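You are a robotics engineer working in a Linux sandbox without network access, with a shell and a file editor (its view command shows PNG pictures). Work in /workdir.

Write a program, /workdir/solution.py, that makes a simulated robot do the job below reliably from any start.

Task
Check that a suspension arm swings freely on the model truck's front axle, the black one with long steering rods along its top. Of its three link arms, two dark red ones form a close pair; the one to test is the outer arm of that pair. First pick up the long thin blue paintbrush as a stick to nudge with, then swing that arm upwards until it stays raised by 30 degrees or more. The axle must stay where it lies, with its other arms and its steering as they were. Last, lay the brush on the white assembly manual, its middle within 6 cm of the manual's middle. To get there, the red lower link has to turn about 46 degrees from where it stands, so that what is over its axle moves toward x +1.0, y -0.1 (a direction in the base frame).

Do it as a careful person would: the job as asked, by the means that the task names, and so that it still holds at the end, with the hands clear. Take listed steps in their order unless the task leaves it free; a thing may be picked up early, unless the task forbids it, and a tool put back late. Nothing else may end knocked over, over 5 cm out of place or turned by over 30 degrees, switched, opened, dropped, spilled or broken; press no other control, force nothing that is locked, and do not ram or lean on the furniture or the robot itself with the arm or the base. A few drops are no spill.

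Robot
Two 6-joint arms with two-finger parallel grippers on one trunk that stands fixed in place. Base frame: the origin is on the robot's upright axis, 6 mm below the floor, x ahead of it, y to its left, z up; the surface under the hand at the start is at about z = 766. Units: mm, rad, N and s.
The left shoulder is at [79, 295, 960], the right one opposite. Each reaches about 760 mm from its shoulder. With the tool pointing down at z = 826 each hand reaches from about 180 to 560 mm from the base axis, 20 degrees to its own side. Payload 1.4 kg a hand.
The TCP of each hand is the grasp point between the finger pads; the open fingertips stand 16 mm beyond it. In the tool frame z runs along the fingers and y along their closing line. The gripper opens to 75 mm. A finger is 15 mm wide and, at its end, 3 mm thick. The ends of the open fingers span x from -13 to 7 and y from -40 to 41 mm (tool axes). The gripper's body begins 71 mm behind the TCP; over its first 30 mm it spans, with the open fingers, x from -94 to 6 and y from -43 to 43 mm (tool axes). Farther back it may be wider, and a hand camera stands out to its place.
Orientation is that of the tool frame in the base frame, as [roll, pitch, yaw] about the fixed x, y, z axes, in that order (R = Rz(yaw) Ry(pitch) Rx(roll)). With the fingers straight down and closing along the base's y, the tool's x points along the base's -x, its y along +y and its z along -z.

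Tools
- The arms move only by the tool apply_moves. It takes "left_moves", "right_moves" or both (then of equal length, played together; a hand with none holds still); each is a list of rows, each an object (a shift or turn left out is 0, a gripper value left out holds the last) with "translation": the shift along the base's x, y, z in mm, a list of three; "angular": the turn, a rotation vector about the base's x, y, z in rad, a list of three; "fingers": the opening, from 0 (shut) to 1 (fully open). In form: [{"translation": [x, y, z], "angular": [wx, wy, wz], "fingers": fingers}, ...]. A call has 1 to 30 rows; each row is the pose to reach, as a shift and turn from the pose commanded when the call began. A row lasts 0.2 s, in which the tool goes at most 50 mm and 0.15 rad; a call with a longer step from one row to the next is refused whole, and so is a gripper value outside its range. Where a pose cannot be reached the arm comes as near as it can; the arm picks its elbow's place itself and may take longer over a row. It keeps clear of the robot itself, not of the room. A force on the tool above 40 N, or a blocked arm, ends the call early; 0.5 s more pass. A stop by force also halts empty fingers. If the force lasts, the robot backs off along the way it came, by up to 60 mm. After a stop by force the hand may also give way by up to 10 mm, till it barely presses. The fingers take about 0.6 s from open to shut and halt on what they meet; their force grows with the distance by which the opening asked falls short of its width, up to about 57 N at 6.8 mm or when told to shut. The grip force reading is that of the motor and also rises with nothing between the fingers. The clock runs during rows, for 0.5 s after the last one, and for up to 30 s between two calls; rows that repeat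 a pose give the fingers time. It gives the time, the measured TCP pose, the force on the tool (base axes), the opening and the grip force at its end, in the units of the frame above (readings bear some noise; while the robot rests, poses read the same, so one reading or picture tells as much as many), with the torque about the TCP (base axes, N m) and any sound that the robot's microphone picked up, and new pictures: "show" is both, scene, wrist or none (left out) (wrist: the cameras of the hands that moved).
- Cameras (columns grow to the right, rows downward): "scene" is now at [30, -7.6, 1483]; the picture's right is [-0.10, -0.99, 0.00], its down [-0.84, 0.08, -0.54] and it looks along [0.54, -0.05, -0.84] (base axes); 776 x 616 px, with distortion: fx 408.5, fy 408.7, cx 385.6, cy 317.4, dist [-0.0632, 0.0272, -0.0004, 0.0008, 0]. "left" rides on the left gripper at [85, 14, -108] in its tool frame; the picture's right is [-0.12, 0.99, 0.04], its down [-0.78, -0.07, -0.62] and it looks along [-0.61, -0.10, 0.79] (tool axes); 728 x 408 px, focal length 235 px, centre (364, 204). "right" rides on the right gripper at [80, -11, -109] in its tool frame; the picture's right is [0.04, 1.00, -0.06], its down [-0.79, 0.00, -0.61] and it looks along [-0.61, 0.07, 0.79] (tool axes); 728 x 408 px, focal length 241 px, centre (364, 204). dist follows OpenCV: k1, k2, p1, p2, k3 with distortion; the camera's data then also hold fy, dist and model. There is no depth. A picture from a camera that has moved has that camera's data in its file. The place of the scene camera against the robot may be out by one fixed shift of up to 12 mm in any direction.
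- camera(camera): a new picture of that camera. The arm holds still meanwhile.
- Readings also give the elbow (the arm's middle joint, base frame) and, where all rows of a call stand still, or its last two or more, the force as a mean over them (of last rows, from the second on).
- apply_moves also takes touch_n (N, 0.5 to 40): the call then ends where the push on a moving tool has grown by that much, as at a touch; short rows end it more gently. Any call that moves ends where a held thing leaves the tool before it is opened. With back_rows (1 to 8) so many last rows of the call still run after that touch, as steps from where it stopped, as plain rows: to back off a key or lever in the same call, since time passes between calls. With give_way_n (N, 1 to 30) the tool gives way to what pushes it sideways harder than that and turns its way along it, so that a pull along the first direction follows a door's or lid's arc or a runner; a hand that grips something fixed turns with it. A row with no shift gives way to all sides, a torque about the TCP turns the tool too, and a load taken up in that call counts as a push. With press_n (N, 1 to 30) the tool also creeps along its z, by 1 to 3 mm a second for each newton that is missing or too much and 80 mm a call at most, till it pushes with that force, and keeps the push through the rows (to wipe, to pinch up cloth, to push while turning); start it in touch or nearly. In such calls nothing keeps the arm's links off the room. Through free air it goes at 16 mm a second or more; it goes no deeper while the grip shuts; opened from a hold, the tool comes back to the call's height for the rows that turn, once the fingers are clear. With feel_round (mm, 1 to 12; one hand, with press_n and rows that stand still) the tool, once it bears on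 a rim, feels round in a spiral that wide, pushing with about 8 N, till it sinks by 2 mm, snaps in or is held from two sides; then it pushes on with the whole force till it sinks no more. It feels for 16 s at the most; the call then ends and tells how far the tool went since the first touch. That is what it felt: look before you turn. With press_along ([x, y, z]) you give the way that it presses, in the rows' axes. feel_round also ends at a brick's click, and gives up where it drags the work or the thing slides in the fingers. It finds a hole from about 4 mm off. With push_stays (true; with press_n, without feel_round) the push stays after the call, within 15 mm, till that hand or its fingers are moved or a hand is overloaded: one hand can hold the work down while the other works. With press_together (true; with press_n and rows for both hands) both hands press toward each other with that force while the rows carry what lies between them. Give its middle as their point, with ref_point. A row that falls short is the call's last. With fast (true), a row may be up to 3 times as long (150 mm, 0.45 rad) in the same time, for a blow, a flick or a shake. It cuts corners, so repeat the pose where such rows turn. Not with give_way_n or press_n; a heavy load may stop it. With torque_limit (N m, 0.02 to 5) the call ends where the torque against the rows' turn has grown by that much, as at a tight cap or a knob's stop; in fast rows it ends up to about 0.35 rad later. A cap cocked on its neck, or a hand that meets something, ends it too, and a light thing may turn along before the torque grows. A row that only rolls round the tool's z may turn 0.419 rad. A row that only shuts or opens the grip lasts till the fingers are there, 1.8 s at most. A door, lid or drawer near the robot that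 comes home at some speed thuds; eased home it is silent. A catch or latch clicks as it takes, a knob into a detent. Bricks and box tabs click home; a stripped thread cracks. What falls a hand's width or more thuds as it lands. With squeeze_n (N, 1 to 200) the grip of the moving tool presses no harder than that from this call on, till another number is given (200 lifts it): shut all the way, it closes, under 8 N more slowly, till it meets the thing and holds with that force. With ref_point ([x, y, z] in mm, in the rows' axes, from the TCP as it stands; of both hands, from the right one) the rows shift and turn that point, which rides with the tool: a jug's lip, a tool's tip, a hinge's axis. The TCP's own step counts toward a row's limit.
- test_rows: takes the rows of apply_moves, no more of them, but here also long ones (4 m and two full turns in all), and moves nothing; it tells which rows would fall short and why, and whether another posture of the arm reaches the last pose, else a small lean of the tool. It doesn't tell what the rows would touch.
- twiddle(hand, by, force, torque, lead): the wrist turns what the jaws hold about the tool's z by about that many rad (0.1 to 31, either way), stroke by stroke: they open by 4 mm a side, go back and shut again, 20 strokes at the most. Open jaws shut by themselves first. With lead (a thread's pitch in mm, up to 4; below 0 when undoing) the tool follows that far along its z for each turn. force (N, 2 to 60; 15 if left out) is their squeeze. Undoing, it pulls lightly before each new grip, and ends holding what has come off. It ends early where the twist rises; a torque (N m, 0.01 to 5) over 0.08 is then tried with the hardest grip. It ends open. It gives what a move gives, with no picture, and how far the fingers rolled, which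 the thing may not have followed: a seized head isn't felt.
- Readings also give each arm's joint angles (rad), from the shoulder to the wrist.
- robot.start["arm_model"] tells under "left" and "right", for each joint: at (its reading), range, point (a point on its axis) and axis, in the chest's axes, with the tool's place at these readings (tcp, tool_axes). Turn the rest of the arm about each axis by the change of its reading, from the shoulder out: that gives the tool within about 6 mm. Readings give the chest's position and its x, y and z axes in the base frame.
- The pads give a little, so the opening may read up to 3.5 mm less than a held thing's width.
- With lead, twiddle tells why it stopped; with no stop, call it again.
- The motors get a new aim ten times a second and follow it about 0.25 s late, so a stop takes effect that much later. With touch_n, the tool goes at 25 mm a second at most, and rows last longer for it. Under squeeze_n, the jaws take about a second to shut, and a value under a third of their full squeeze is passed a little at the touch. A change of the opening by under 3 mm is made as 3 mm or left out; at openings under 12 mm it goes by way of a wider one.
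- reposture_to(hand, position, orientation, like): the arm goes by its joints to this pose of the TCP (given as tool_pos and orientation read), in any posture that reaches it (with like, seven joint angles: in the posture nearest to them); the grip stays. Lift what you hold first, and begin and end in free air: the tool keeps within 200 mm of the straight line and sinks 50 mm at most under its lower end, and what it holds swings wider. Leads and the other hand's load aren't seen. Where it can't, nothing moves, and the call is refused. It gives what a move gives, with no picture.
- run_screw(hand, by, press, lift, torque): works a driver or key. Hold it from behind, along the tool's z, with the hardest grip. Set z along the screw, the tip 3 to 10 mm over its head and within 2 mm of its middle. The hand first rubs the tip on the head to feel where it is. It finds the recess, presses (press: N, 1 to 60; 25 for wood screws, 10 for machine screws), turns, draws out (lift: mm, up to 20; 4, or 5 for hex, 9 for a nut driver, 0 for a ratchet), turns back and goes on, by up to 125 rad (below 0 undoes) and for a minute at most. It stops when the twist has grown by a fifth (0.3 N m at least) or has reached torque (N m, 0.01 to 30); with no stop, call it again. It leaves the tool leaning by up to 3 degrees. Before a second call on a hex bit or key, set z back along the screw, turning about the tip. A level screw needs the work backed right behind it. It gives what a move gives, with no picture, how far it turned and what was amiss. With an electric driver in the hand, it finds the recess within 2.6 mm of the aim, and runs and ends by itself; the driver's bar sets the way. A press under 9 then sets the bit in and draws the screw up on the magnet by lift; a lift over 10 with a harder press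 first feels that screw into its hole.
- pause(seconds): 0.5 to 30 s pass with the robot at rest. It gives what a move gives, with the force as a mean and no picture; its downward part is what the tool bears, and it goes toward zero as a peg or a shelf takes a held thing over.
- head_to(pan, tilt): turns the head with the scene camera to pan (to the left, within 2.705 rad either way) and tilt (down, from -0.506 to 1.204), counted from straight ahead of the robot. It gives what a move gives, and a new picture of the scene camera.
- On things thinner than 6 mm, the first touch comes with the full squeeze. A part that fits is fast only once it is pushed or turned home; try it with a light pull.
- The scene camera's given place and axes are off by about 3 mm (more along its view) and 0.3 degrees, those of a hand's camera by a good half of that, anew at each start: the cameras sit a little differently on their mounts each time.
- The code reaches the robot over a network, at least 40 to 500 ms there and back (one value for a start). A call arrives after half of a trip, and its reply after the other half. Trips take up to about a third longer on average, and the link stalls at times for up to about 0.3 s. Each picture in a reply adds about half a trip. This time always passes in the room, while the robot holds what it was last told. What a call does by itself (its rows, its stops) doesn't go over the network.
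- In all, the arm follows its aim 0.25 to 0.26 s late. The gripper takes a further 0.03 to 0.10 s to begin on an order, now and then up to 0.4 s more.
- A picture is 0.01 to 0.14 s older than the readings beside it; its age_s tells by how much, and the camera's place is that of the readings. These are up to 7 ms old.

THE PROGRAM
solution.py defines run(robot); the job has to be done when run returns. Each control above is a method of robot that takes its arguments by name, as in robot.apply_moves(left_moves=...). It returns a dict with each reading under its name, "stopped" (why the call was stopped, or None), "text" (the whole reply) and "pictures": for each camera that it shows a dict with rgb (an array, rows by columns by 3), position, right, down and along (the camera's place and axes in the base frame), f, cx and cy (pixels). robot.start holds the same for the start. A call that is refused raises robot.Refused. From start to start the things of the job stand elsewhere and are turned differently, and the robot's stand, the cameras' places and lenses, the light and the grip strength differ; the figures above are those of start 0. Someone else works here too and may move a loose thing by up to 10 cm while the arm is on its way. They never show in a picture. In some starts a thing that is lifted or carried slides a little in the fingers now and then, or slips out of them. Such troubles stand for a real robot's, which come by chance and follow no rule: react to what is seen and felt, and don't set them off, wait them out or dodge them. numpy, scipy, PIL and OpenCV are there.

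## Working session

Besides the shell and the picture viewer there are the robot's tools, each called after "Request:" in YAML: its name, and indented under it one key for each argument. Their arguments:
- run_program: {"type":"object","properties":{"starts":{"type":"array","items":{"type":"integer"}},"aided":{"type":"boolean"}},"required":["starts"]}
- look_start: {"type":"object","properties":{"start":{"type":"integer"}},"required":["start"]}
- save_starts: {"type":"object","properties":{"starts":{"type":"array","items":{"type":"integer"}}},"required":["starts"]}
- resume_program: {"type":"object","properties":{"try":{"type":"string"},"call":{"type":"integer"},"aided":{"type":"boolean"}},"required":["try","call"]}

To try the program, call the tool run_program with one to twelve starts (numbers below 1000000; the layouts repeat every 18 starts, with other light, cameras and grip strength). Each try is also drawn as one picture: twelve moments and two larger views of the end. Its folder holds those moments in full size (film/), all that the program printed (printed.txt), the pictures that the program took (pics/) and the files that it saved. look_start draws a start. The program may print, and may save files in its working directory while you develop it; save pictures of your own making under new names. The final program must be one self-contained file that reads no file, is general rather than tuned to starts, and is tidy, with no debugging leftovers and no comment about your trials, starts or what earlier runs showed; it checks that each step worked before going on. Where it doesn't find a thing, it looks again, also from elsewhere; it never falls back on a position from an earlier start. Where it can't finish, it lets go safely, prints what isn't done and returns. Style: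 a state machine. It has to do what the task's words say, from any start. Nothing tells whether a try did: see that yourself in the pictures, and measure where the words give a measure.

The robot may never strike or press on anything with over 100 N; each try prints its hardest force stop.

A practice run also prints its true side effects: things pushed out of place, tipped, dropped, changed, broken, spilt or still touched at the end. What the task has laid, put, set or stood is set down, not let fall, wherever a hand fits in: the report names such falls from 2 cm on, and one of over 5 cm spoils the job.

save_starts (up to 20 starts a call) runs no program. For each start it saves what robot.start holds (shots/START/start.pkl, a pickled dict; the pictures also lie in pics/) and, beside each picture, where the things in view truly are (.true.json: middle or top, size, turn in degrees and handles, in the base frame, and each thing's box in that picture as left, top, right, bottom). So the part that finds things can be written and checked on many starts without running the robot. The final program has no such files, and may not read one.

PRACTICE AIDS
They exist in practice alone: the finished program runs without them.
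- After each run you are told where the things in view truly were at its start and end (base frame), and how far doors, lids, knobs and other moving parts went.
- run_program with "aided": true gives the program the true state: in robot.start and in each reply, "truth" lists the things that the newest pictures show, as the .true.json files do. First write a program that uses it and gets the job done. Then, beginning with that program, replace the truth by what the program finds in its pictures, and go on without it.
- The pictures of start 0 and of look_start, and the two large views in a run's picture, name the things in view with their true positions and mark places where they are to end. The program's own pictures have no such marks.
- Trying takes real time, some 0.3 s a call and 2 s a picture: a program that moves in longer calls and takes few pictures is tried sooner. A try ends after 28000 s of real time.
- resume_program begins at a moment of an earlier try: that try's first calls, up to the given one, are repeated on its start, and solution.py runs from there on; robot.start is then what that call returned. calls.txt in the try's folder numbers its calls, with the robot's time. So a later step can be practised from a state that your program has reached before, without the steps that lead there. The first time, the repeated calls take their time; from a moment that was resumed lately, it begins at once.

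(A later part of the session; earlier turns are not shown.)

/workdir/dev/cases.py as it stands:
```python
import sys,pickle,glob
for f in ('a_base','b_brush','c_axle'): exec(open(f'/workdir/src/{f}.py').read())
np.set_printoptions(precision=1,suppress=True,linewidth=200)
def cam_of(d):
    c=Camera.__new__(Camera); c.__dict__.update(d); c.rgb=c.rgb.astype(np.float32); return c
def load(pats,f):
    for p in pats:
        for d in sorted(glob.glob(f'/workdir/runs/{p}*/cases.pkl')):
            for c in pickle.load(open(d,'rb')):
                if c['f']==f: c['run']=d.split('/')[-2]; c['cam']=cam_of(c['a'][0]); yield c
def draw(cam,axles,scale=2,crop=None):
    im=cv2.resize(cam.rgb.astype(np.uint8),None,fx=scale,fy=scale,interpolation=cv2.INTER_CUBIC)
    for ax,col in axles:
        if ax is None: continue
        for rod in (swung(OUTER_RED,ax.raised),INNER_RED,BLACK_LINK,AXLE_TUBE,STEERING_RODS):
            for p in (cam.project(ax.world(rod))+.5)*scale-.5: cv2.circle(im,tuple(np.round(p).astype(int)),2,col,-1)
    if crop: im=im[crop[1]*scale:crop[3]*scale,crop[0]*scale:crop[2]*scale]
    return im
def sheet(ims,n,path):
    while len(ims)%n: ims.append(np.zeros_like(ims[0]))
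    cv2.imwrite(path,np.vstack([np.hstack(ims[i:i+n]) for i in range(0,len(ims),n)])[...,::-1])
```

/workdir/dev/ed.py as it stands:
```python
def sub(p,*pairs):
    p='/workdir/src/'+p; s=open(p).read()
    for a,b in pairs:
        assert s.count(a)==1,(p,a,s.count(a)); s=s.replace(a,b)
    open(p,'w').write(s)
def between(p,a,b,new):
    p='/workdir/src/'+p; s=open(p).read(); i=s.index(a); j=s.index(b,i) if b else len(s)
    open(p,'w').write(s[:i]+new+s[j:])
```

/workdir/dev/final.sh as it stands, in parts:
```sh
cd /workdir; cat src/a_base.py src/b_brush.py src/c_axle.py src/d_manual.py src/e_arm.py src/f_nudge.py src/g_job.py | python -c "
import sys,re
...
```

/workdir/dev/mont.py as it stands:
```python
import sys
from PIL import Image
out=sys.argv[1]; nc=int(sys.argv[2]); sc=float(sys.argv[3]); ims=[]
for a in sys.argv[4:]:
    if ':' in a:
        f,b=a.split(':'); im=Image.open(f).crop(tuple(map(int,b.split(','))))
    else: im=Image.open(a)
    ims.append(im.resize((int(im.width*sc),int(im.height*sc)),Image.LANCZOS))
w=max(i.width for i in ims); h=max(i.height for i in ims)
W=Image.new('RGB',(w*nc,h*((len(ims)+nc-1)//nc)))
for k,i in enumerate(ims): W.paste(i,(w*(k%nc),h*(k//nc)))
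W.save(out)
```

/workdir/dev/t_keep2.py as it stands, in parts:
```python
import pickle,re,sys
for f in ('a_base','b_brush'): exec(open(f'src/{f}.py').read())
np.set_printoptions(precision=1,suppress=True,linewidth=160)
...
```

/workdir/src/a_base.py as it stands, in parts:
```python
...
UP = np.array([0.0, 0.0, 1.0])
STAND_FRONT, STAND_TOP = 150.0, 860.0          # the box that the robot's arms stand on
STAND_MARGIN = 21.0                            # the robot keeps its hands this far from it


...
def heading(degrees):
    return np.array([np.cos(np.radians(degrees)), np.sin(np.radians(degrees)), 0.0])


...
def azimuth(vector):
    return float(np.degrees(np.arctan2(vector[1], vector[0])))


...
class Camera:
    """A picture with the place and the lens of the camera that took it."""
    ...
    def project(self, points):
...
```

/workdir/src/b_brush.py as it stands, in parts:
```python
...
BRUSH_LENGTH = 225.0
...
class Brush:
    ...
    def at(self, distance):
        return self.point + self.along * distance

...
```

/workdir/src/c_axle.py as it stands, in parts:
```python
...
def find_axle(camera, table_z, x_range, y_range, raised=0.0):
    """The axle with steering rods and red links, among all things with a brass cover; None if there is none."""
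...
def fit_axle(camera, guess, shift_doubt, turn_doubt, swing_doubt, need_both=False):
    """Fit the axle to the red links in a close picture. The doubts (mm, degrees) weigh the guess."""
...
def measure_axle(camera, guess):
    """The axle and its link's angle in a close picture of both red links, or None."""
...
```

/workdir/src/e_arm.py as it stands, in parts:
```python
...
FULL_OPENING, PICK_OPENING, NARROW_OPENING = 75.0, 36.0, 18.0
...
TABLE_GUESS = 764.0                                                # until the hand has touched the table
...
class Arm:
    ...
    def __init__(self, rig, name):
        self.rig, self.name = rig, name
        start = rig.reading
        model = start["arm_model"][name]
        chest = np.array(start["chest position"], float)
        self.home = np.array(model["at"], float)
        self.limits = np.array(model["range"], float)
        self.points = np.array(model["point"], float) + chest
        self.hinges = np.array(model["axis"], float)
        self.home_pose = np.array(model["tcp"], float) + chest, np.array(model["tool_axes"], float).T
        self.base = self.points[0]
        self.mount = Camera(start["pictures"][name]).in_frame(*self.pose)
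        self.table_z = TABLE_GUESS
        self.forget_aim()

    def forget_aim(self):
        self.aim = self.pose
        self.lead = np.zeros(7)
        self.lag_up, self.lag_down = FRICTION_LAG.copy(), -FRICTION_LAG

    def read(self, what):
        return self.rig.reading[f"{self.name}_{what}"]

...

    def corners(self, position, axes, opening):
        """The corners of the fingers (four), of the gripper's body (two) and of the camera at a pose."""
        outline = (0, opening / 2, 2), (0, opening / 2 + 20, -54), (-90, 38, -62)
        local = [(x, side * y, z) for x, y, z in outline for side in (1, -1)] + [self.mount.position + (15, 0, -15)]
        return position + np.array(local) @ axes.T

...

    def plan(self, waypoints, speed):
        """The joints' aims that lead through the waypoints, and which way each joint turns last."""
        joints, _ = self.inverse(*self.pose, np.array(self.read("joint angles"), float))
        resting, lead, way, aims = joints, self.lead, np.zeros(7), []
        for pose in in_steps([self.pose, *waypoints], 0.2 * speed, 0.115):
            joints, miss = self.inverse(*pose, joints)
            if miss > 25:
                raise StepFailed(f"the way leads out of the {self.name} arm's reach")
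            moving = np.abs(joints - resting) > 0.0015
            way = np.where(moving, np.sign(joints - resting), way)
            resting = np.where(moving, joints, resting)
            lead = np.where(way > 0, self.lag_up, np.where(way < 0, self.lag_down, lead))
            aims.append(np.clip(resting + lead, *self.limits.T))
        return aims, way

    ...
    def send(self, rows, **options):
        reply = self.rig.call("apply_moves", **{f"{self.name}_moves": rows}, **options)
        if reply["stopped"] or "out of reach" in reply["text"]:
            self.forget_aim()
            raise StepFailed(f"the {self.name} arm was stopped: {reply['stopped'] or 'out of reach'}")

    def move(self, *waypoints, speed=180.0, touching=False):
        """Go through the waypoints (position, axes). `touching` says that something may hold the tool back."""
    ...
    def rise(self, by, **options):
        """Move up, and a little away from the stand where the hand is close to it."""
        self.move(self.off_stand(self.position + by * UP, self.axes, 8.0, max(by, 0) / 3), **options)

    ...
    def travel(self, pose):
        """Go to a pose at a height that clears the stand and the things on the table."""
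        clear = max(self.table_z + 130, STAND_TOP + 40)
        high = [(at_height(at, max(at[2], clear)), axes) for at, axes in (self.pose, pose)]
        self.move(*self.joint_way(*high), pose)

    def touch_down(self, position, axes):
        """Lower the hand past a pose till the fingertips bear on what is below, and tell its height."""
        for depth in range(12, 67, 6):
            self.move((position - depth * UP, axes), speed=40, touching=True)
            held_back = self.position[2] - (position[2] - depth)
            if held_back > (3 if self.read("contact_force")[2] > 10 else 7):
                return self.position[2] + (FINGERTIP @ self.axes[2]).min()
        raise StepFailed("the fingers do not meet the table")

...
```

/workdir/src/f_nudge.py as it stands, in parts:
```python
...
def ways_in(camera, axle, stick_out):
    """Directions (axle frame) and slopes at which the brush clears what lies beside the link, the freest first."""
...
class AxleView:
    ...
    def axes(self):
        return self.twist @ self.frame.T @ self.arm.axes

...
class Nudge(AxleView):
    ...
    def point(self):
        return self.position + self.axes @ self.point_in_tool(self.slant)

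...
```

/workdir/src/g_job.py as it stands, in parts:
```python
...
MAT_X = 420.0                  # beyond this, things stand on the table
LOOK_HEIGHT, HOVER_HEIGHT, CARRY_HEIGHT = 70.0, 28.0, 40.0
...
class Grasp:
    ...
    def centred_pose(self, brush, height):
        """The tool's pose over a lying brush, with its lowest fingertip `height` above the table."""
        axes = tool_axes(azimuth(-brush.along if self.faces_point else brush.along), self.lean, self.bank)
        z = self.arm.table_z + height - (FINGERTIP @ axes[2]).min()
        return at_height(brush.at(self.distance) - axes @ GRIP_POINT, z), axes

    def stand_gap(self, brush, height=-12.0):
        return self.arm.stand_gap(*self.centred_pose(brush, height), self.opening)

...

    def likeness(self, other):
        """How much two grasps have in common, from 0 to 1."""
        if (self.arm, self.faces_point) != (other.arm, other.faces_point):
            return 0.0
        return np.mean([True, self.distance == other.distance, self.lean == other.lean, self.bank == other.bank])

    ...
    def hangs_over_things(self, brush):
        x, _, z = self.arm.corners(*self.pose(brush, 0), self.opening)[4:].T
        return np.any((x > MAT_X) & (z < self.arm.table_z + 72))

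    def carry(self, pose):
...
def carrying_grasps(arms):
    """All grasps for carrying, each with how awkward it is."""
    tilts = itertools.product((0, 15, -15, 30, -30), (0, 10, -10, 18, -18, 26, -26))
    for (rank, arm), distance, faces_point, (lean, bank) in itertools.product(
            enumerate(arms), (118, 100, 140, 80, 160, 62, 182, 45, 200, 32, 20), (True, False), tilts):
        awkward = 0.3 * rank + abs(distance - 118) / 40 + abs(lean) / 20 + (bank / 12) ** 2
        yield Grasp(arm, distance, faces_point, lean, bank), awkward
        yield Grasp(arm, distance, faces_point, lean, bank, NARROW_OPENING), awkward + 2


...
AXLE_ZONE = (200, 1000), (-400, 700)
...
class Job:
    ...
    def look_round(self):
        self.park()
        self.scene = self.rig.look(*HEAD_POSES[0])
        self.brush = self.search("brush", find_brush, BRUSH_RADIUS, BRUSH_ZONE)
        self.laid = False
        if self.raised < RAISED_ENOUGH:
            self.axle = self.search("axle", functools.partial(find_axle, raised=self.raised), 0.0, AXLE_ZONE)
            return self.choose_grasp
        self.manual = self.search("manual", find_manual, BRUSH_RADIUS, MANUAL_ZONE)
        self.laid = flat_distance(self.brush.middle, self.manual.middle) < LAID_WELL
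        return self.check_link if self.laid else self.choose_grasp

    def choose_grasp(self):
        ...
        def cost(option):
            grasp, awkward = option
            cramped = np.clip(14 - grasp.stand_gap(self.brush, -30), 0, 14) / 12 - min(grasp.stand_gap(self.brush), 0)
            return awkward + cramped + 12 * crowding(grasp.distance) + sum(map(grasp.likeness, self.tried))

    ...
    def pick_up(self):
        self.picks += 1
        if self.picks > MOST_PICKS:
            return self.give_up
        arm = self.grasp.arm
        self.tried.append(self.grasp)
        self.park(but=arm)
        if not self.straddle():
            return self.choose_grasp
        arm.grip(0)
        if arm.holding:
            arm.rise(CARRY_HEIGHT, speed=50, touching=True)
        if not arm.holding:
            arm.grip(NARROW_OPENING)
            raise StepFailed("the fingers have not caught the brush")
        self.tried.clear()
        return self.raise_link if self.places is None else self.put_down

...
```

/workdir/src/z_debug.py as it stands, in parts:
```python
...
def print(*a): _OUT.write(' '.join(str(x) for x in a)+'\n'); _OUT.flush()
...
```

View /tmp/v.png

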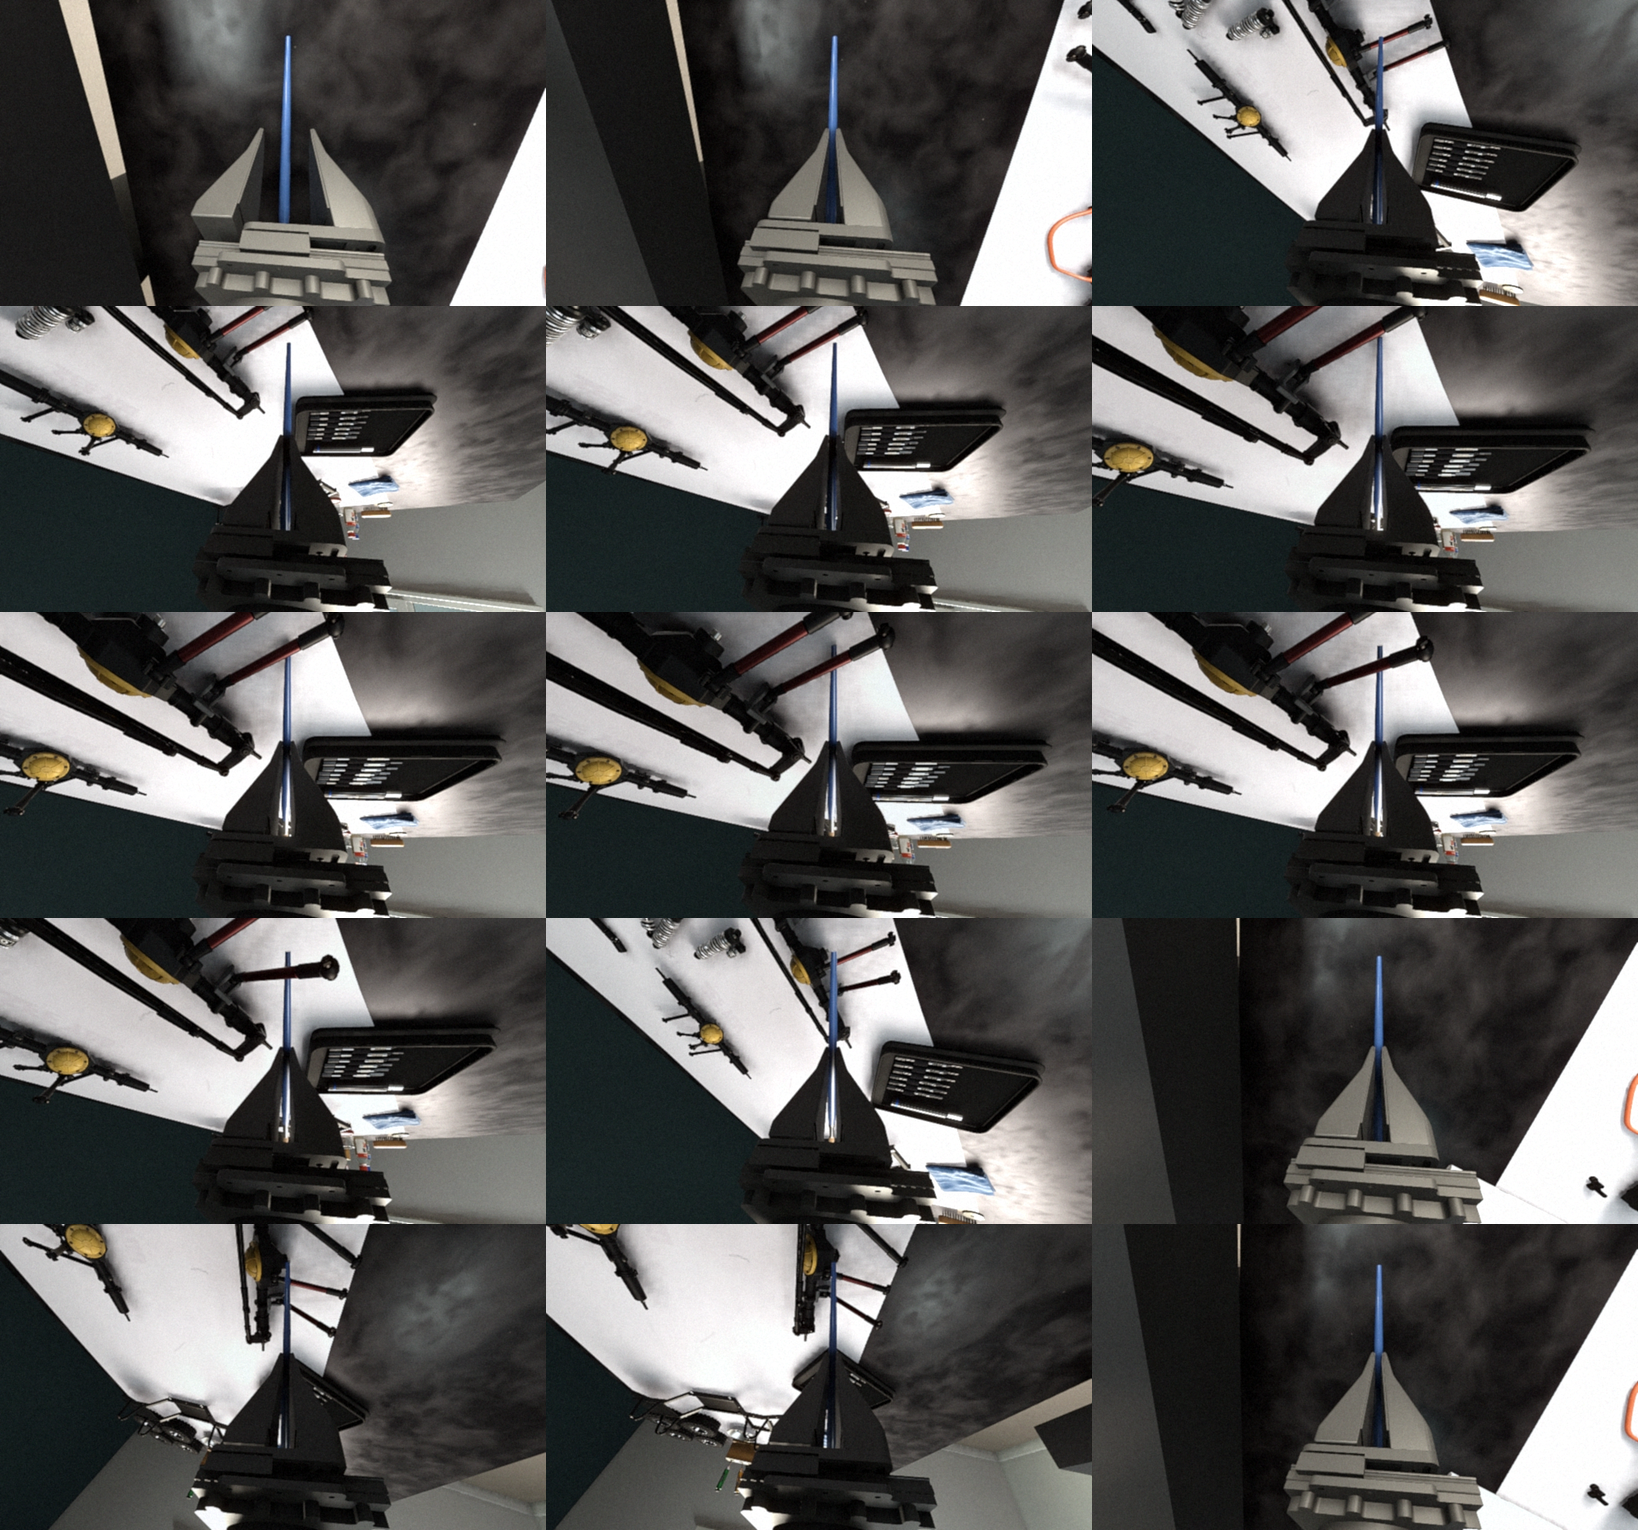

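```bash
cd /workdir && cat > dev/t_1016.py <<'E'
import json,sys
from PIL import Image
for f in ('a_base','b_brush','c_axle','d_manual','e_arm','f_nudge','g_job'): exec(open(f'src/{f}.py').read())
np.set_printoptions(precision=1,suppress=True,linewidth=160)
P='runs/024_start1016/pics/'
def cam(n):
    j=json.load(open(P+n+'.json')); j['rgb']=np.array(Image.open(P+n+'.png').convert('RGB')); return Camera(j)
def show(t,a): print(t,a and (a.origin,'yaw %.1f raised %.1f'%(azimuth(a.axes[:,0]),a.raised)))
for n,rs in (('004_scene',(0,)),('062_scene',(0,20,25,30,33)),('094_scene',(20,25,30,33))):
    for r in rs:
        a=find_axle(cam(n),759,*AXLE_ZONE,raised=r); show(n,a); print('    ',ways_in(cam(n),a,75)[:3])
a=find_axle(cam('004_scene'),755,*AXLE_ZONE)
a=measure_axle(cam('025_left'),a); show('025',a)
_ls=least_squares
def least_squares(*x,**k):
    r=_ls(*x,**k); print('      cost %.1f'%r.cost,r.fun); return r
_re=red_ends
def red_ends(*x):
    r=_re(*x); print('      ends',r and (r[0].ravel(),r[1]),x[0].project(x[1]).ravel()); return r
for n,d,sw in (('028',(5,2,.1),0),('031',(2,.6,.1),0),('034',(2,.6,.1),0),('036',(2,.6,.1),0),('038',(2,.6,.1),0),('042',(2,.6,8),15),('044',(2,.6,8),15)):
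    b=fit_axle(cam(n+'_left'),replace(a,raised=a.raised+sw),*d); show(n,b); a=b or a
for n in ('051','080','084','112'):
    b=measure_axle(cam(n+'_left'),a); show(n,b); a=b or a
E
python dev/t_1016.py; python dev/mont.py /tmp/v.png 2 4 runs/024_start1016/pics/042_left.png:260,10,470,130 runs/024_start1016/pics/044_left.png:260,10,470,130; sed -n 30,75p runs/024_start1016/calls.txt | tr '\n' ';'
```

```text
004_scene (array([529.6, 298. , 759. ]), 'yaw -2.0 raised 0.0')
     [(240, 20.0), (275, 23.578178478201835), (270, 23.578178478201835)]
062_scene (array([527.9, 298.4, 759. ]), 'yaw -1.0 raised 0.0')
     [(275, 23.578178478201835), (270, 23.578178478201835), (265, 23.578178478201835)]
062_scene (array([530.3, 298.2, 759. ]), 'yaw -3.0 raised 20.0')
     [(275, 23.578178478201835), (270, 23.578178478201835), (265, 23.578178478201835)]
062_scene (array([530.3, 297.2, 759. ]), 'yaw -3.0 raised 25.0')
     [(275, 23.578178478201835), (270, 23.578178478201835), (265, 23.578178478201835)]
062_scene (array([527.9, 298.4, 759. ]), 'yaw -1.0 raised 30.0')
     [(275, 23.578178478201835), (270, 23.578178478201835), (265, 23.578178478201835)]
062_scene (array([527.2, 299. , 759. ]), 'yaw 0.0 raised 33.0')
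     [(275, 23.578178478201835), (270, 23.578178478201835), (265, 23.578178478201835)]
094_scene (array([530.4, 298.5, 759. ]), 'yaw -3.0 raised 20.0')
     [(275, 23.578178478201835), (270, 23.578178478201835), (265, 23.578178478201835)]
094_scene (array([530.4, 297.5, 759. ]), 'yaw -3.0 raised 25.0')
     [(275, 23.578178478201835), (270, 23.578178478201835), (265, 23.578178478201835)]
094_scene (array([527.9, 298.7, 759. ]), 'yaw -1.0 raised 30.0')
     [(275, 23.578178478201835), (270, 23.578178478201835), (265, 23.578178478201835)]
094_scene (array([527.9, 297.7, 759. ]), 'yaw -1.0 raised 33.0')
     [(275, 23.578178478201835), (270, 23.578178478201835), (265, 23.578178478201835)]
025 (array([537.6, 294.7, 759.2]), 'yaw -2.3 raised 0.1')
      ends (array([329.5,  58.2, 384.9,  26.1]), array([ True,  True])) [329.2  57.9 383.8  26.5]
      cost 0.3 [ 0.  -0.   0.   0.  -0.1 -0.7 -0.2 -0.  -0.1  0.  -0. ]
028 (array([537.1, 291.3, 758.1]), 'yaw -2.2 raised 0.1')
      ends (array([324.1,  70.6, 389.1,  34.2]), array([ True,  True])) [324.4  70.7 390.2  34.1]
      cost 1.2 [-0.1  0.  -0.1 -0.1 -0.6  1.4  0.2  0.   0.   0.1  0. ]
031 (array([535.9, 294.2, 758.5]), 'yaw -2.1 raised 0.1')
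      ends (array([298.6,  78.5, 388.1,  28.4]), array([ True,  True])) [299.3  81.  388.1  31.1]
      cost 0.6 [-0.1  0.   0.1 -0.  -0.7 -0.3 -0.7  0.   0.1 -0.3 -0. ]
034 (array([534.5, 293.4, 757.1]), 'yaw -2.4 raised 0.1')
      ends (array([308.6,  90.3, 397.8,  44.1]), array([ True,  True])) [308.8  90.7 397.8  44.7]
      cost 0.0 [ 0.  -0.   0.  -0.  -0.1 -0.1  0.1 -0.  -0.  -0.  -0. ]
036 (array([534.3, 293.2, 757.2]), 'yaw -2.4 raised 0.1')
      ends (array([317.8, 101.6, 404.9,  58.8]), array([ True,  True])) [316.5 102.4 404.4  60.3]
      ends (array([253.9,  77.4, 345.9,  21.7]), array([ True,  True])) [255.1  78.7 345.6  23.3]
      cost 3.8 [-1.6  0.6 -0.8  0.7  1.  -0.3  1.  -0.8 -0.3 -0.2  0.2  0.2  0.7  0.2 -0.2]
038 (array([533.6, 292.9, 757.3]), 'yaw -2.2 raised 0.1')
      ends (array([313.9,  94.7, 396.6,  67.5]), array([ True,  True])) [317.2  94.7 399.3  67.1]
      cost 0.7 [ 0.3 -0.2 -0.  -0.   0.4 -0.3  0.8 -0.  -0.2 -0.3 -0.5]
042 (array([534.5, 292. , 759.1]), 'yaw -2.6 raised 11.3')
      ends (array([323.3,  78.8, 418.8,  69.4]), array([ True,  True])) [326.9  79.7 400.   71.4]
      cost 43.0 [ 2.2 -1.7  0.5 -0.8 -2.7 -1.6  6.1 -1.  -1.2 -5.2 -0.7]
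044 None
      ends (array([399.6,  94.1, 443.5,  84.3]), array([ True,  True])) [401.9  93.3 443.6  84.9]
      ends (array([389. ,  58.9, 433.6,  39.8]), array([False,  True])) [385.5  59.1 436.2  38.7]
      cost 1.0 [ 0.5 -0.   0.3  0.2 -0.  -0.3 -0.6  0.1  0.2  0.1 -0.1 -0.4 -0.9  0.  -0.3]
051 (array([538.3, 293.5, 760.9]), 'yaw -2.3 raised 28.0')
      ends (array([389.3, 111.4, 424.5, 133.3]), array([ True,  True])) [385.3 108.9 426.6 134.4]
      ends (array([388.2,  77.7, 435. ,  88.5]), array([False,  True])) [389.6  77.4 438.2  90.4]
      cost 10.9 [-1.5 -0.6 -0.  -0.7 -0.   1.5  1.4 -0.2 -0.3  0.   0.3  0.6  3.5  1.2 -0.7]
080 (array([529.6, 296.4, 759.6]), 'yaw 5.1 raised 26.0')
      ends (array([389.8, 101.4, 423.9, 123.2]), array([False,  True])) [385.2  98.1 424.3 124.5]
      ends (array([395.1,  70.9, 436.4,  82.9]), array([ True,  True])) [396.3  70.2 436.8  84. ]
      cost 0.7 [-0.   0.4 -0.1  0.3  0.2 -0.5 -0.2 -0.1  0.1  0.2 -0.3  0.2  0.5  0.5 -0.3]
084 (array([535.4, 293.9, 749. ]), 'yaw 0.2 raised 31.1')
      ends (array([389.5, 109.8, 432.9, 138.5]), array([ True,  True])) [384.8 106.3 420.4 130.7]
      ends (array([387.7,  75. , 433.7,  86.9]), array([False,  True])) [389.3  75.9 435.   87.1]
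      cost 52.9 [-1.1 -1.5  0.6 -1.  -0.   2.   1.4 -0.2 -0.1 -2.   4.7 -1.1  7.1  1.3 -3.9]
112 None
30 57.2 s apply_moves;31 57.5 s camera;32 59.4 s apply_moves;33 61.2 s apply_moves;34 61.6 s camera;35 63.7 s apply_moves;36 64.0 s camera;37 65.9 s apply_moves;38 67.8 s apply_moves;39 69.8 s apply_moves;40 71.7 s apply_moves;41 72.1 s camera;42 79.8 s apply_moves;43 81.9 s apply_moves;44 84.4 s apply_moves;45 85.7 s apply_moves;46 87.5 s apply_moves;47 89.5 s apply_moves;48 95.1 s apply_moves;49 96.5 s head_to;50 98.9 s apply_moves;51 104.6 s apply_moves;52 104.9 s camera;53 106.8 s apply_moves;54 107.2 s camera;55 109.5 s apply_moves;56 109.8 s camera;57 111.3 s apply_moves;58 113.2 s apply_moves;59 115.0 s apply_moves;60 115.4 s camera;61 122.5 s apply_moves;62 125.8 s apply_moves;63 127.0 s apply_moves;64 127.4 s camera;65 129.9 s apply_moves;66 131.4 s apply_moves;67 131.8 s camera;68 139.6 s apply_moves;69 143.1 s apply_moves;70 145.3 s apply_moves;71 146.7 s apply_moves;72 148.6 s apply_moves;73 150.4 s apply_moves;74 156.1 s apply_moves;75 157.4 s head_to;
```

View /tmp/v.png

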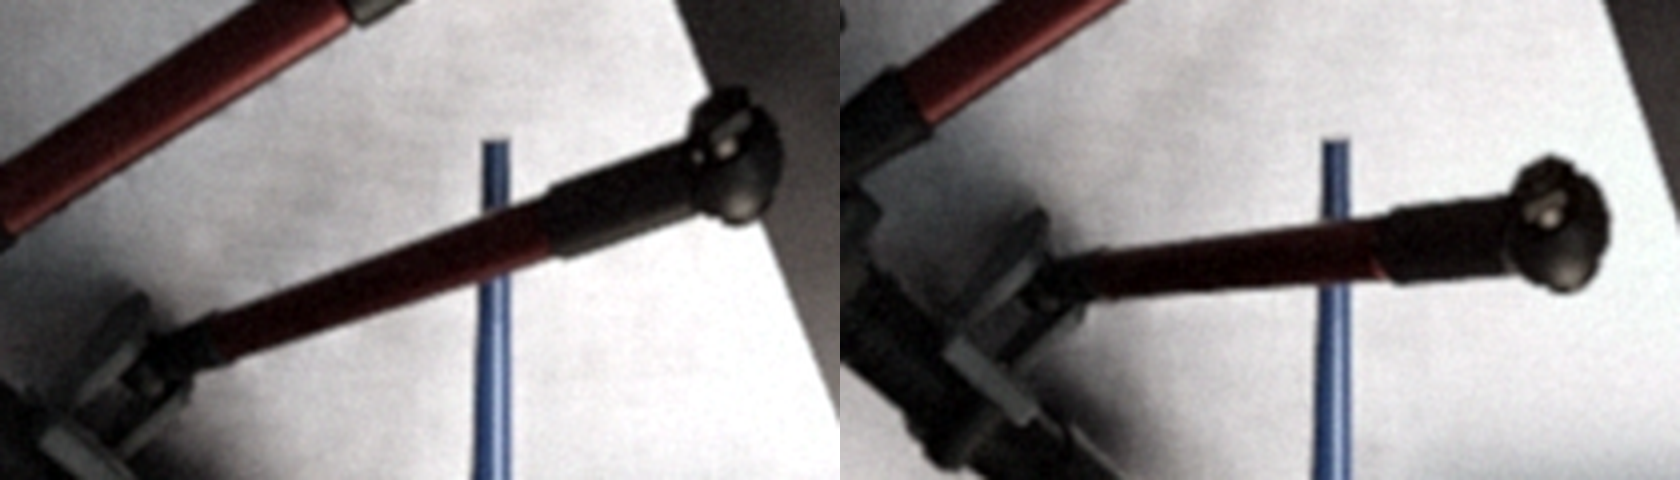

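```bash
cd /workdir && cat > dev/t_keep3.py <<'E'
import pickle,re,sys
for f in ('a_base','b_brush'): exec(open(f'src/{f}.py').read())
np.set_printoptions(precision=1,suppress=True,linewidth=160)
out,cam=pickle.load(open('runs/029_start9/keep.pkl','rb'))
D=[(o[0],*o[1],'new') for o in out]
o2,cam2=pickle.load(open('runs/013_start9/keep.pkl','rb'))
D+=[(o[5],o[7][0]+[2.3,0,0],o[7][1],'old') for o in o2 if 'body' in o[-1] and 170<o[6]<264]
def gap(p,R,op):
    h=op/2
    B=[(5,h+1,13,19),(4,h+2,-19,25),(-3,h+8,-51,33),(-3,25,-70,29),(-63,2,-55,45)]
    B=np.array([(x,s*y,z,r) for x,y,z,r in B for s in (1,-1)]+[(*(cam+[5,0,-5]),32)])
    x,_,z=(p+B[:,:3]@R.T).T; r=B[:,3]
    g=np.where(z<852+r,x-150-r+np.maximum(801-0.42*r-z,0),np.inf)
    return g.min(),g.argmin()//2
G=np.array([gap(p,R,op) for op,p,R,_ in D])
for k in range(6):
    for t in ('new','old'):
        m=(G[:,1]==k)&np.array([d[3]==t for d in D])
        if m.any(): print(k,t,m.sum(),np.percentile(G[m,0],[0,5,25,50,75,95,100]))
for (op,p,R,t),(g,k) in zip(D,G):
    if g>3.5: print(t,op,p,'dir %.0f'%azimuth(R[:,0]),'z',R[:,2]*100,'x',R[:,0]*100,round(g),int(k),'cam',p+R@cam)
E
python dev/t_keep3.py; cat dev/t_cases.py; ls runs/*/cases.pkl | wc -l; ls runs/*/log.pkl | wc -l; df -h /workdir | tail -1
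```

```text
0 new 157 [-38.1  -3.6  -1.9  -1.2  -0.3   0.6   5.4]
0 old 20 [-3.  -2.4 -1.9 -1.5 -1.2 -0.5  2.4]
1 new 42 [-9.6 -6.2 -2.7 -1.4 -0.3  1.4  2.9]
1 old 34 [-13.4  -8.4  -6.   -3.3  -1.5   4.2   8.3]
2 new 28 [-6.6 -6.2 -1.9 -0.6  0.7  4.   5.8]
2 old 54 [-9.9 -5.2 -2.2 -1.3  0.2  4.3  9.4]
3 new 19 [-3.5 -3.5 -1.3 -0.2 -0.   0.5  1. ]
3 old 12 [-6.2 -3.4 -0.6  0.5  7.1 17.8 20.8]
4 new 26 [-22.4 -13.8  -5.5  -1.5   1.9  12.4  15.1]
4 old 24 [-38.9 -34.7  -1.3  16.   17.6  20.1  23. ]
5 new 44 [-61.7 -49.9  -8.5  -3.2  -1.3   1.1   2. ]
5 old 37 [-100.2  -84.2  -25.2   -5.2   -1.4    1.1    1.6]
new 0 [238.  -60.  801.4] dir 57 z [  4.2  14.7 -98.8] x [53.5 83.2 14.7] 5 4 cam [281.  -14.  921.5]
new 0 [230.  -60.  787.2] dir 67 z [-12.1  19.8 -97.3] x [39.3 90.9 13.6] 15 4 cam [280.1 -12.3 903.9]
new 36 [196.  -60.  779.4] dir 84 z [-34.2   2.8 -93.9] x [10.  99.5 -0.7] 6 2 cam [247.4  14.8 880.2]
new 36 [194.  -60.  790.1] dir 86 z [-34.7  13.8 -92.8] x [ 7.1 99.  12.1] 4 2 cam [243.8   2.8 899.5]
new 36 [192.  -60.  850.4] dir 58 z [-31.2 -38.9 -86.7] x [ 45.7  73.9 -49.5] 5 0 cam [267.7  37.6 906.4]
new 36 [205.  -60.  795.5] dir 87 z [-14.6   6.3 -98.7] x [ 5.2 99.7  5.6] 4 2 cam [231.4  11.5 907.7]
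new 36 [191.  -60.  855.8] dir 60 z [-25.5 -16.5 -95.3] x [ 48.3  83.2 -27.4] 5 0 cam [262.5  20.5 938.3]
new 36 [216.  -60.  802.6] dir 62 z [-27.1   6.1 -96.1] x [47.2 87.9 -7.7] 4 4 cam [288.3  -0.4 900.6]
new 36 [209.  -60.  792.3] dir 74 z [-37.   10.4 -92.3] x [28.3 95.9 -0.6] 15 4 cam [277.7   2.6 891.1]
old 36 [237.5   5.5 766.6] dir 43 z [-36.2   4.9 -93.1] x [ 70.6  66.7 -23.9] 17 4 cam [336.9  48.  848.4]
old 36 [267.6   4.2 775.7] dir 33 z [  2.5   7.1 -99.7] x [83.5 54.8  6. ] 18 4 cam [334.2  34.3 890. ]
old 36 [236.5   5.3 767. ] dir 61 z [-17.1  24.  -95.6] x [48.6 86.4 13. ] 19 4 cam [299.2  44.2 880.8]
old 36 [200.6   9.1 850.3] dir 64 z [  6.2 -10.1 -99.3] x [44.  89.6 -6.4] 8 1 cam [234.2  88.2 955.3]
old 36 [221.    9.7 786.3] dir 59 z [-27.8 -22.8 -93.3] x [ 48.   80.9 -34. ] 9 4 cam [294.8  95.1 861.5]
old 36 [226.    8.7 767.3] dir 51 z [-38.5 -21.7 -89.7] x [ 57.1  70.8 -41.6] 15 4 cam [318.   84.2 832.2]
old 36 [195.3   9.  850.9] dir 62 z [-11.8 -11.5 -98.6] x [ 46.9  86.9 -15.8] 7 1 cam [250.9  87.2 946.7]
old 36 [212.5   9.9 766.7] dir 72 z [-34.1 -15.3 -92.7] x [ 29.6  91.9 -26.1] 16 4 cam [279.1  97.  846.5]
old 36 [265.2   4.4 768.4] dir 47 z [ 11.3  19.2 -97.5] x [67.2 70.8 21.7] 20 4 cam [310.4  34.8 892.6]
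old 36 [242.2   8.5 785.8] dir 59 z [-11.8  -8.1 -99. ] x [ 51.7  84.6 -13.1] 19 4 cam [301.3  80.9 884. ]
old 36 [236.4   5.6 766.9] dir 40 z [-38.9  -0.1 -92.1] x [ 72.4  61.8 -30.6] 16 4 cam [339.9  49.5 842.7]
old 36 [216.2 -34.  787.7] dir 84 z [  0.1  25.1 -96.8] x [ 9.9 96.3 25. ] 7 2 cam [230.2  13.8 913.9]
old 36 [252.4 -28.6 764.9] dir 86 z [ 52.2 -26.6 -81.1] x [  6.7  96.  -27.2] 15 3 cam [205.6  77.  836. ]
old 36 [224.4 -35.4 778.5] dir 87 z [ 17.4  35.8 -91.7] x [ 4.6 92.8 37.1] 7 2 cam [215.1  -2.3 909.7]
old 36 [234.4 -32.3 775.1] dir 63 z [-14.3   3.3 -98.9] x [45.  89.2 -3.6] 17 4 cam [291.2  31.7 880.3]
old 36 [237.5 -29.1 767.3] dir 65 z [ -5.6 -29.6 -95.4] x [ 39.8  86.9 -29.3] 19 4 cam [280.9  69.6 849.6]
old 36 [228.8 -36.1 778.4] dir 91 z [ 27.7  40.6 -87.1] x [-1.3 90.8 41.9] 6 3 cam [203.3  -9.8 909. ]
old 36 [215.9 -29.9 776.1] dir 67 z [-31.3 -21.5 -92.5] x [ 36.7  87.1 -32.7] 13 4 cam [284.9  59.7 850.9]
old 36 [235.3 -32.5 766.8] dir 69 z [ -2.6   8.4 -99.6] x [36.3 92.9  6.9] 17 4 cam [272.7  29.3 881.6]
old 36 [225.4 -29.7 776.3] dir 67 z [-21.  -23.4 -94.9] x [ 37.8  87.6 -29.9] 16 4 cam [284.   62.6 856.6]
old 36 [226.8 -31.4 775.4] dir 68 z [-20.5  -2.7 -97.8] x [ 37.5  92.1 -10.4] 18 4 cam [284.7  41.8 873.8]
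old 36 [263.1 -34.2 787.7] dir 70 z [ 43.   20.4 -87.9] x [31.3 88.  35.7] 23 4 cam [245.8  10.1 914.7]
old 36 [214.4 -31.5 766.3] dir 82 z [ -8.    3.6 -99.6] x [14.  99.   2.5] 9 2 cam [240.5  41.8 877.4]
old 36 [256.5  31.8 773.8] dir 81 z [ 49.8 -30.5 -81.2] x [ 15.6  95.2 -26.3] 21 3 cam [219.3 140.6 845.8]
old 24 [240.4   4.1 776.4] dir 102 z [ 44.3  40.  -80.3] x [-19.7  91.7  34.8] 9 3 cam [181.6  32.4 895.2]
old 24 [226.5  12.9 776.1] dir 76 z [ 11.4 -48.2 -86.8] x [ 21.1  86.6 -45.3] 10 4 cam [236.7 133.5 837.2]
exec(open('/workdir/dev/cases.py').read())
import time
pats=sys.argv[1:]
for f in ('measure_axle','fit_axle','held_point'):
    n=0; E=[]; t=time.time()
    for c in load(pats,f):
        n+=1
        if f=='held_point':
            r=held_point(c['cam'],*c['a'][1:])
            if r is None or (c['r'] is not None and np.abs(r-c['r']).max()>1): print(f,c['run'],c['i'],r,c['r'])
            continue
        g=Axle(**c['a'][1]); old=c['r'] and Axle(**c['r']); true=c['L']['now']+.8
        if g.raised<-8: continue
        r=globals()[f](c['cam'],g,*c['a'][2:],**c['k']); P=OUTER_RED[1]
        if r: E.append(r.raised-true)
        if r is None or abs(r.raised-true)>3.5 or (old and np.linalg.norm(old.world(P)-r.world(P))>2.5):
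            print(f,c['run'],c['i'],'true %.1f guess %.1f'%(true,g.raised),'new',r and (round(float(r.raised),1),r.world(P)-g.world(P)),'old',old and (round(float(old.raised),1),old.world(P)-g.world(P)))
    print(f,n,'%.2fs each'%((time.time()-t)/max(n,1)),E and (np.mean(E).round(1),np.std(E).round(1)))
31
71
/dev/vda        252G  6.7G   75G   9% /
```

```bash
cd /workdir && cat > dev/t_keep4.py <<'E'
exec(open('dev/t_keep3.py').read().split('def gap')[0])
from scipy.optimize import differential_evolution
OP=np.array([d[0] for d in D],float); POS=np.array([d[1] for d in D]); RR=np.array([d[2] for d in D]); n=len(D)
def model(p):
    S=[]
    for k in range(5):
        x,y,z,r=p[4*k:4*k+4]
        S+=[(np.c_[np.full(n,x),s*(OP/2*(k<3)+y),np.full(n,z)],r) for s in (1,-1)]
    S.append((np.tile(cam+[p[20],0,p[21]],(n,1)),p[22])); G=[]
    for pts,r in S:
        x,_,z=(POS+np.einsum('nij,nj->ni',RR,pts)).T
        G.append(np.where(z<852+r,x-150-r+np.maximum(801-0.42*r-z,0),999))
    return np.array(G)
def cost(p):
    g=model(p).min(0); return np.where(g>0,3*np.minimum(g,40),np.minimum(-g,12)).sum()
if len(sys.argv)>1:
    b=[(-12,8),(-2,3),(5,16),(14,24), (-25,8),(0,15),(-40,-5),(15,35), (-30,10),(0,25),(-70,-30),(15,40), (-30,10),(0,45),(-130,-50),(15,60), (-100,-50),(0,45),(-110,-45),(15,60),(-10,20),(-20,10),(15,45)]
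    s=differential_evolution(cost,b,maxiter=900,popsize=10,seed=int(sys.argv[1]),tol=1e-4,polish=False,recombination=.9); p=s.x
else:
    p=np.array(eval(input()),float)
print(p,cost(p)/n); G=model(p); g=G.min(0); w=G.argmin(0)//2
for k in range(6): print(k,(w==k).sum(),(w==k).any() and np.percentile(g[w==k],[0,5,25,50,75,95,100]))
E
for s in 1 2; do timeout 550 python dev/t_keep4.py $s > /tmp/k$s.txt & done; wait; cat /tmp/k1.txt /tmp/k2.txt; cat dev/cases.py
```

```text
[  4.5   1.3  13.9  18.2  -2.8   0.  -13.7  27.9   0.3  19.2 -52.7  22.3  -0.4  31.4 -72.8  22.8 -80.3   7.  -71.4  53.1  15.2  -9.7  24.2] 2.827554650096163
0 175 [-37.4  -2.9  -1.6  -0.8   0.    0.8   1.8]
1 92 [-7.6 -5.8 -3.6 -1.9 -0.   1.9  4.5]
2 82 [-4.4 -3.4 -1.7 -0.7 -0.   0.7  3.8]
3 22 [-4.1 -3.4 -1.7 -0.5 -0.   1.5  8. ]
4 74 [-63.2 -34.1 -14.1  -3.9  -0.9   2.2   3.8]
5 52 [-19.3 -15.3  -2.4  -0.9  -0.1   1.4   4.1]
[  4.7   1.3  14.   18.1  -3.2   0.  -12.4  27.6   0.3  19.1 -52.6  22.3  -0.7  31.  -72.4  23.2 -80.3   7.  -71.4  53.1  15.1  -9.8  24.3] 2.8261098535736213
0 174 [-37.4  -2.9  -1.5  -0.8  -0.    0.7   1.8]
1 91 [-7.2 -5.3 -3.3 -1.5 -0.   1.9  4.8]
2 84 [-4.4 -3.4 -1.7 -0.6 -0.   1.3  4.3]
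3 22 [-4.1 -3.5 -1.7 -0.5 -0.   1.4  8.1]
4 74 [-63.2 -34.1 -14.1  -3.8  -0.9   2.2   3.8]
5 52 [-19.2 -15.3  -2.3  -0.8  -0.    1.4   4.1]
import sys,pickle,glob
for f in ('a_base','b_brush','c_axle'): exec(open(f'/workdir/src/{f}.py').read())
np.set_printoptions(precision=1,suppress=True,linewidth=200)
def cam_of(d):
    c=Camera.__new__(Camera); c.__dict__.update(d); c.rgb=c.rgb.astype(np.float32); return c
def load(pats,f):
    for p in pats:
        for d in sorted(glob.glob(f'/workdir/runs/{p}*/cases.pkl')):
            for c in pickle.load(open(d,'rb')):
                if c['f']==f: c['run']=d.split('/')[-2]; c['cam']=cam_of(c['a'][0]); yield c
def draw(cam,axles,scale=2,crop=None):
    im=cv2.resize(cam.rgb.astype(np.uint8),None,fx=scale,fy=scale,interpolation=cv2.INTER_CUBIC)
    for ax,col in axles:
        if ax is None: continue
        for rod in (swung(OUTER_RED,ax.raised),INNER_RED,BLACK_LINK,AXLE_TUBE,STEERING_RODS):
            for p in (cam.project(ax.world(rod))+.5)*scale-.5: cv2.circle(im,tuple(np.round(p).astype(int)),2,col,-1)
    if crop: im=im[crop[1]*scale:crop[3]*scale,crop[0]*scale:crop[2]*scale]
    return im
def sheet(ims,n,path):
    while len(ims)%n: ims.append(np.zeros_like(ims[0]))
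    cv2.imwrite(path,np.vstack([np.hstack(ims[i:i+n]) for i in range(0,len(ims),n)])[...,::-1])
```

```bash
cd /workdir && cp -r src dev/src_v1 && python - <<'E'
import sys; sys.path.insert(0,'dev')
from ed import *
sub('a_base.py',("""STAND_FRONT, STAND_TOP = 150.0, 860.0          # the box that the robot's arms stand on
STAND_MARGIN = 21.0                            # the robot keeps its hands this far from it
""","""STAND_FRONT, STAND_BOTTOM, STAND_TOP = 150.0, 801.0, 852.0         # the robot's slab that its arms stand on
"""))
between('e_arm.py',"    def corners(self","    def plan(self",'''    def hull(self, position, axes, opening):
        """The balls (x, y, z, radius) that the robot keeps off itself: six about the fingers, then the hand's."""
        fingers = (5, opening / 2 + 1, 14, 18), (-3, opening / 2, -13, 28), (0, opening / 2 + 19, -53, 22)
        body = (0, 31, -72, 23), (-80, 7, -71, 53)
        camera = (*(self.mount.position + (15, 0, -10)), 24)
        balls = np.array([(x, side * y, z, radius) for x, y, z, radius in fingers + body for side in (1, -1)] + [camera])
        return np.column_stack([position + balls[:, :3] @ axes.T, balls[:, 3]])

    def stand_gap(self, position, axes, opening):
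        """How much nearer to the stand the hand may come than it is at a pose. The fingertips fit under its edge."""
        x, _, z, radius = self.hull(position, axes, opening).T
        below = np.maximum(STAND_BOTTOM - 0.42 * radius - z, 0.0)
        gaps = x - radius + below - STAND_FRONT - self.stand_margin
        return gaps[z - radius < STAND_TOP + self.stand_margin].min(initial=np.inf)

    def off_stand(self, position, axes, gap=0.0, opening=None):
        """The pose, moved out if it leaves less than this gap to the stand."""
        lack = gap - self.stand_gap(position, axes, opening or max(self.read("grip_width"), NARROW_OPENING))
        return position + np.clip(lack, 0, 45) * heading(0), axes

''')
sub('e_arm.py',("""        self.table_z = TABLE_GUESS
        self.forget_aim()""","""        self.table_z = TABLE_GUESS
        self.stand_margin = 2.0
        self.forget_aim()"""),
("""        if reply["stopped"] or "out of reach" in reply["text"]:
""","""        if "would meet the robot's body" in reply["text"]:
            self.stand_margin += 2.0
        if reply["stopped"] or "out of reach" in reply["text"]:
"""),
("self.off_stand(self.position + by * UP, self.axes, 8.0, max(by, 0) / 3)","self.off_stand(self.position + by * UP, self.axes, max(by, 0) / 8)"),
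("STAND_TOP + 40)","STAND_TOP + 48)"))
between('g_job.py',"    def stand_gap(self, brush","    def likeness",'''    def stand_gap(self, brush, sinking=14.0):
        """The gap to the stand with the fingertips on the table, which may lie lower than it is thought to."""
        position, axes = self.centred_pose(brush, 0)
        return min(self.arm.stand_gap(position - depth * UP, axes, self.opening) for depth in (0, sinking))

    def pose(self, brush, height):
        """The centred pose, or one beside it where the stand is in the way."""
        return self.arm.off_stand(*self.centred_pose(brush, height), opening=self.opening)

''')
sub('g_job.py',("""        x, _, z = self.arm.corners(*self.pose(brush, 0), self.opening)[4:].T
        return np.any((x > MAT_X) & (z < self.arm.table_z + 72))
""","""        x, _, z, radius = self.arm.hull(*self.pose(brush, 0), self.opening)[8:].T
        return np.any((x + radius / 2 > MAT_X) & (z - radius / 2 < self.arm.table_z + 58))

    def lift(self, brush):
        \"\"\"Lift the brush off the table, first drawing it out if it lies under the stand's edge.\"\"\"
        position, axes = self.arm.pose
        out = max(STAND_FRONT + 40 - min(brush.point[0], brush.at(BRUSH_LENGTH)[0]), 0.0)
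        self.arm.move(*[(position + [out, 0.0, z], axes) for z in (10.0, CARRY_HEIGHT)], speed=50, touching=True)
"""),
("(0, 10, -10, 18, -18, 26, -26))","(0, 10, -10, 18, -18, 26, -26, 34, -34, 42, -42))"),
("np.clip(14 - grasp.stand_gap(self.brush, -30), 0, 14) / 12 - min(grasp.stand_gap(self.brush), 0)","np.clip(1 - grasp.stand_gap(self.brush, 30) / 14, 0, 1) - 3 * min(grasp.stand_gap(self.brush), 0)"),
("            arm.rise(CARRY_HEIGHT, speed=50, touching=True)\n","            self.grasp.lift(self.brush)\n"))
sub('e_arm.py',("""        for depth in range(12, 67, 6):
            self.move((position - depth * UP, axes), speed=40, touching=True)
""","""        way = [(position, axes)]
        for depth in range(12, 67, 6):
            self.move(*way, (position - depth * UP, axes), speed=40, touching=True)
            way = []
"""))
E
cat dev/t_plan.py dev/data.py
```

```text
import sys,time; sys.path.insert(0,'dev')
from data import *
for f in ('a_base','b_brush','c_axle','d_manual','e_arm','f_nudge','g_job'): exec(open(f'src/{f}.py').read())
class R: pass
def G(g): return '%s d%d %d l%d b%d'%(g.arm.name[0],g.distance,g.faces_point,g.lean,g.bank)
def P(J):
    g,p=J.grasp.first_place(J.places); J.brush=p; return '%s ->b%d (%d,%d) %d'%(G(J.grasp),g.bank,*p.middle[:2],azimuth(-p.along)%360)
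for s in range(18):
    d,T=shot(s); r=R(); r.start=d; J=Job(r); B=T['grease brush']; K=T['red lower link']; M=T['assembly manual']
    J.scene=Camera(d['pictures']['scene']); J.axle=Axle(np.array(K['pivot'])-HINGE,turn(-UP*np.arcsin(K['axis'][0])))
    J.crowding=lambda d:0
    b=find_brush(J.scene,768,*BRUSH_ZONE)
    out=['-' if b is None else '%.0f/%.0f'%(flat_distance(b.middle,B['centre']),(azimuth(b.along)-B['yaw']+180)%360-180)]
    J.brush=Brush.centred(B['centre'],B['yaw']+180); t=time.time()
    J.choose_grasp()
    if J.places: out.append(P(J)); J.choose_grasp()
    out.append(G(J.grasp))
    n=Nudge.__new__(Nudge); n.picture=lambda:0; n.measure_point=lambda c:0; n.__init__(J.left,J.axle,J.grasp.lean); n.stick_out=J.grasp.distance
    ok=[a for a in range(240,276,5) if n.face(a,31)]; out.append('ways %s look %.2f %.2f'%(ok and (ok[0],ok[-1]),J.left.room(*n.lookout()),(n.face(240,31),J.left.room(*n.lookout()))[1]))
    J.grasp=replace(J.grasp,lean=7); J.places=places_between_hands(); out.append(P(J).split('>')[1])
    J.manual=Manual(np.array(M['centre']),M['yaw']+90); J.raised=48; J.choose_grasp(); out.append(P(J)+' off %d'%flat_distance(J.brush.middle,M['centre']))
    print(s,*out,'%.1fs'%(time.time()-t),sep=' | ')
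import json,pickle,numpy as np
def shot(s):
    d=pickle.load(open(f'/workdir/shots/{s}/start.pkl','rb')); T={}
    for c in ['left','right','scene']:
        for t in json.load(open(f'/workdir/shots/{s}/pics/000_{c}.true.json'))['things']: T[t['name']]=t
    return d,T
```

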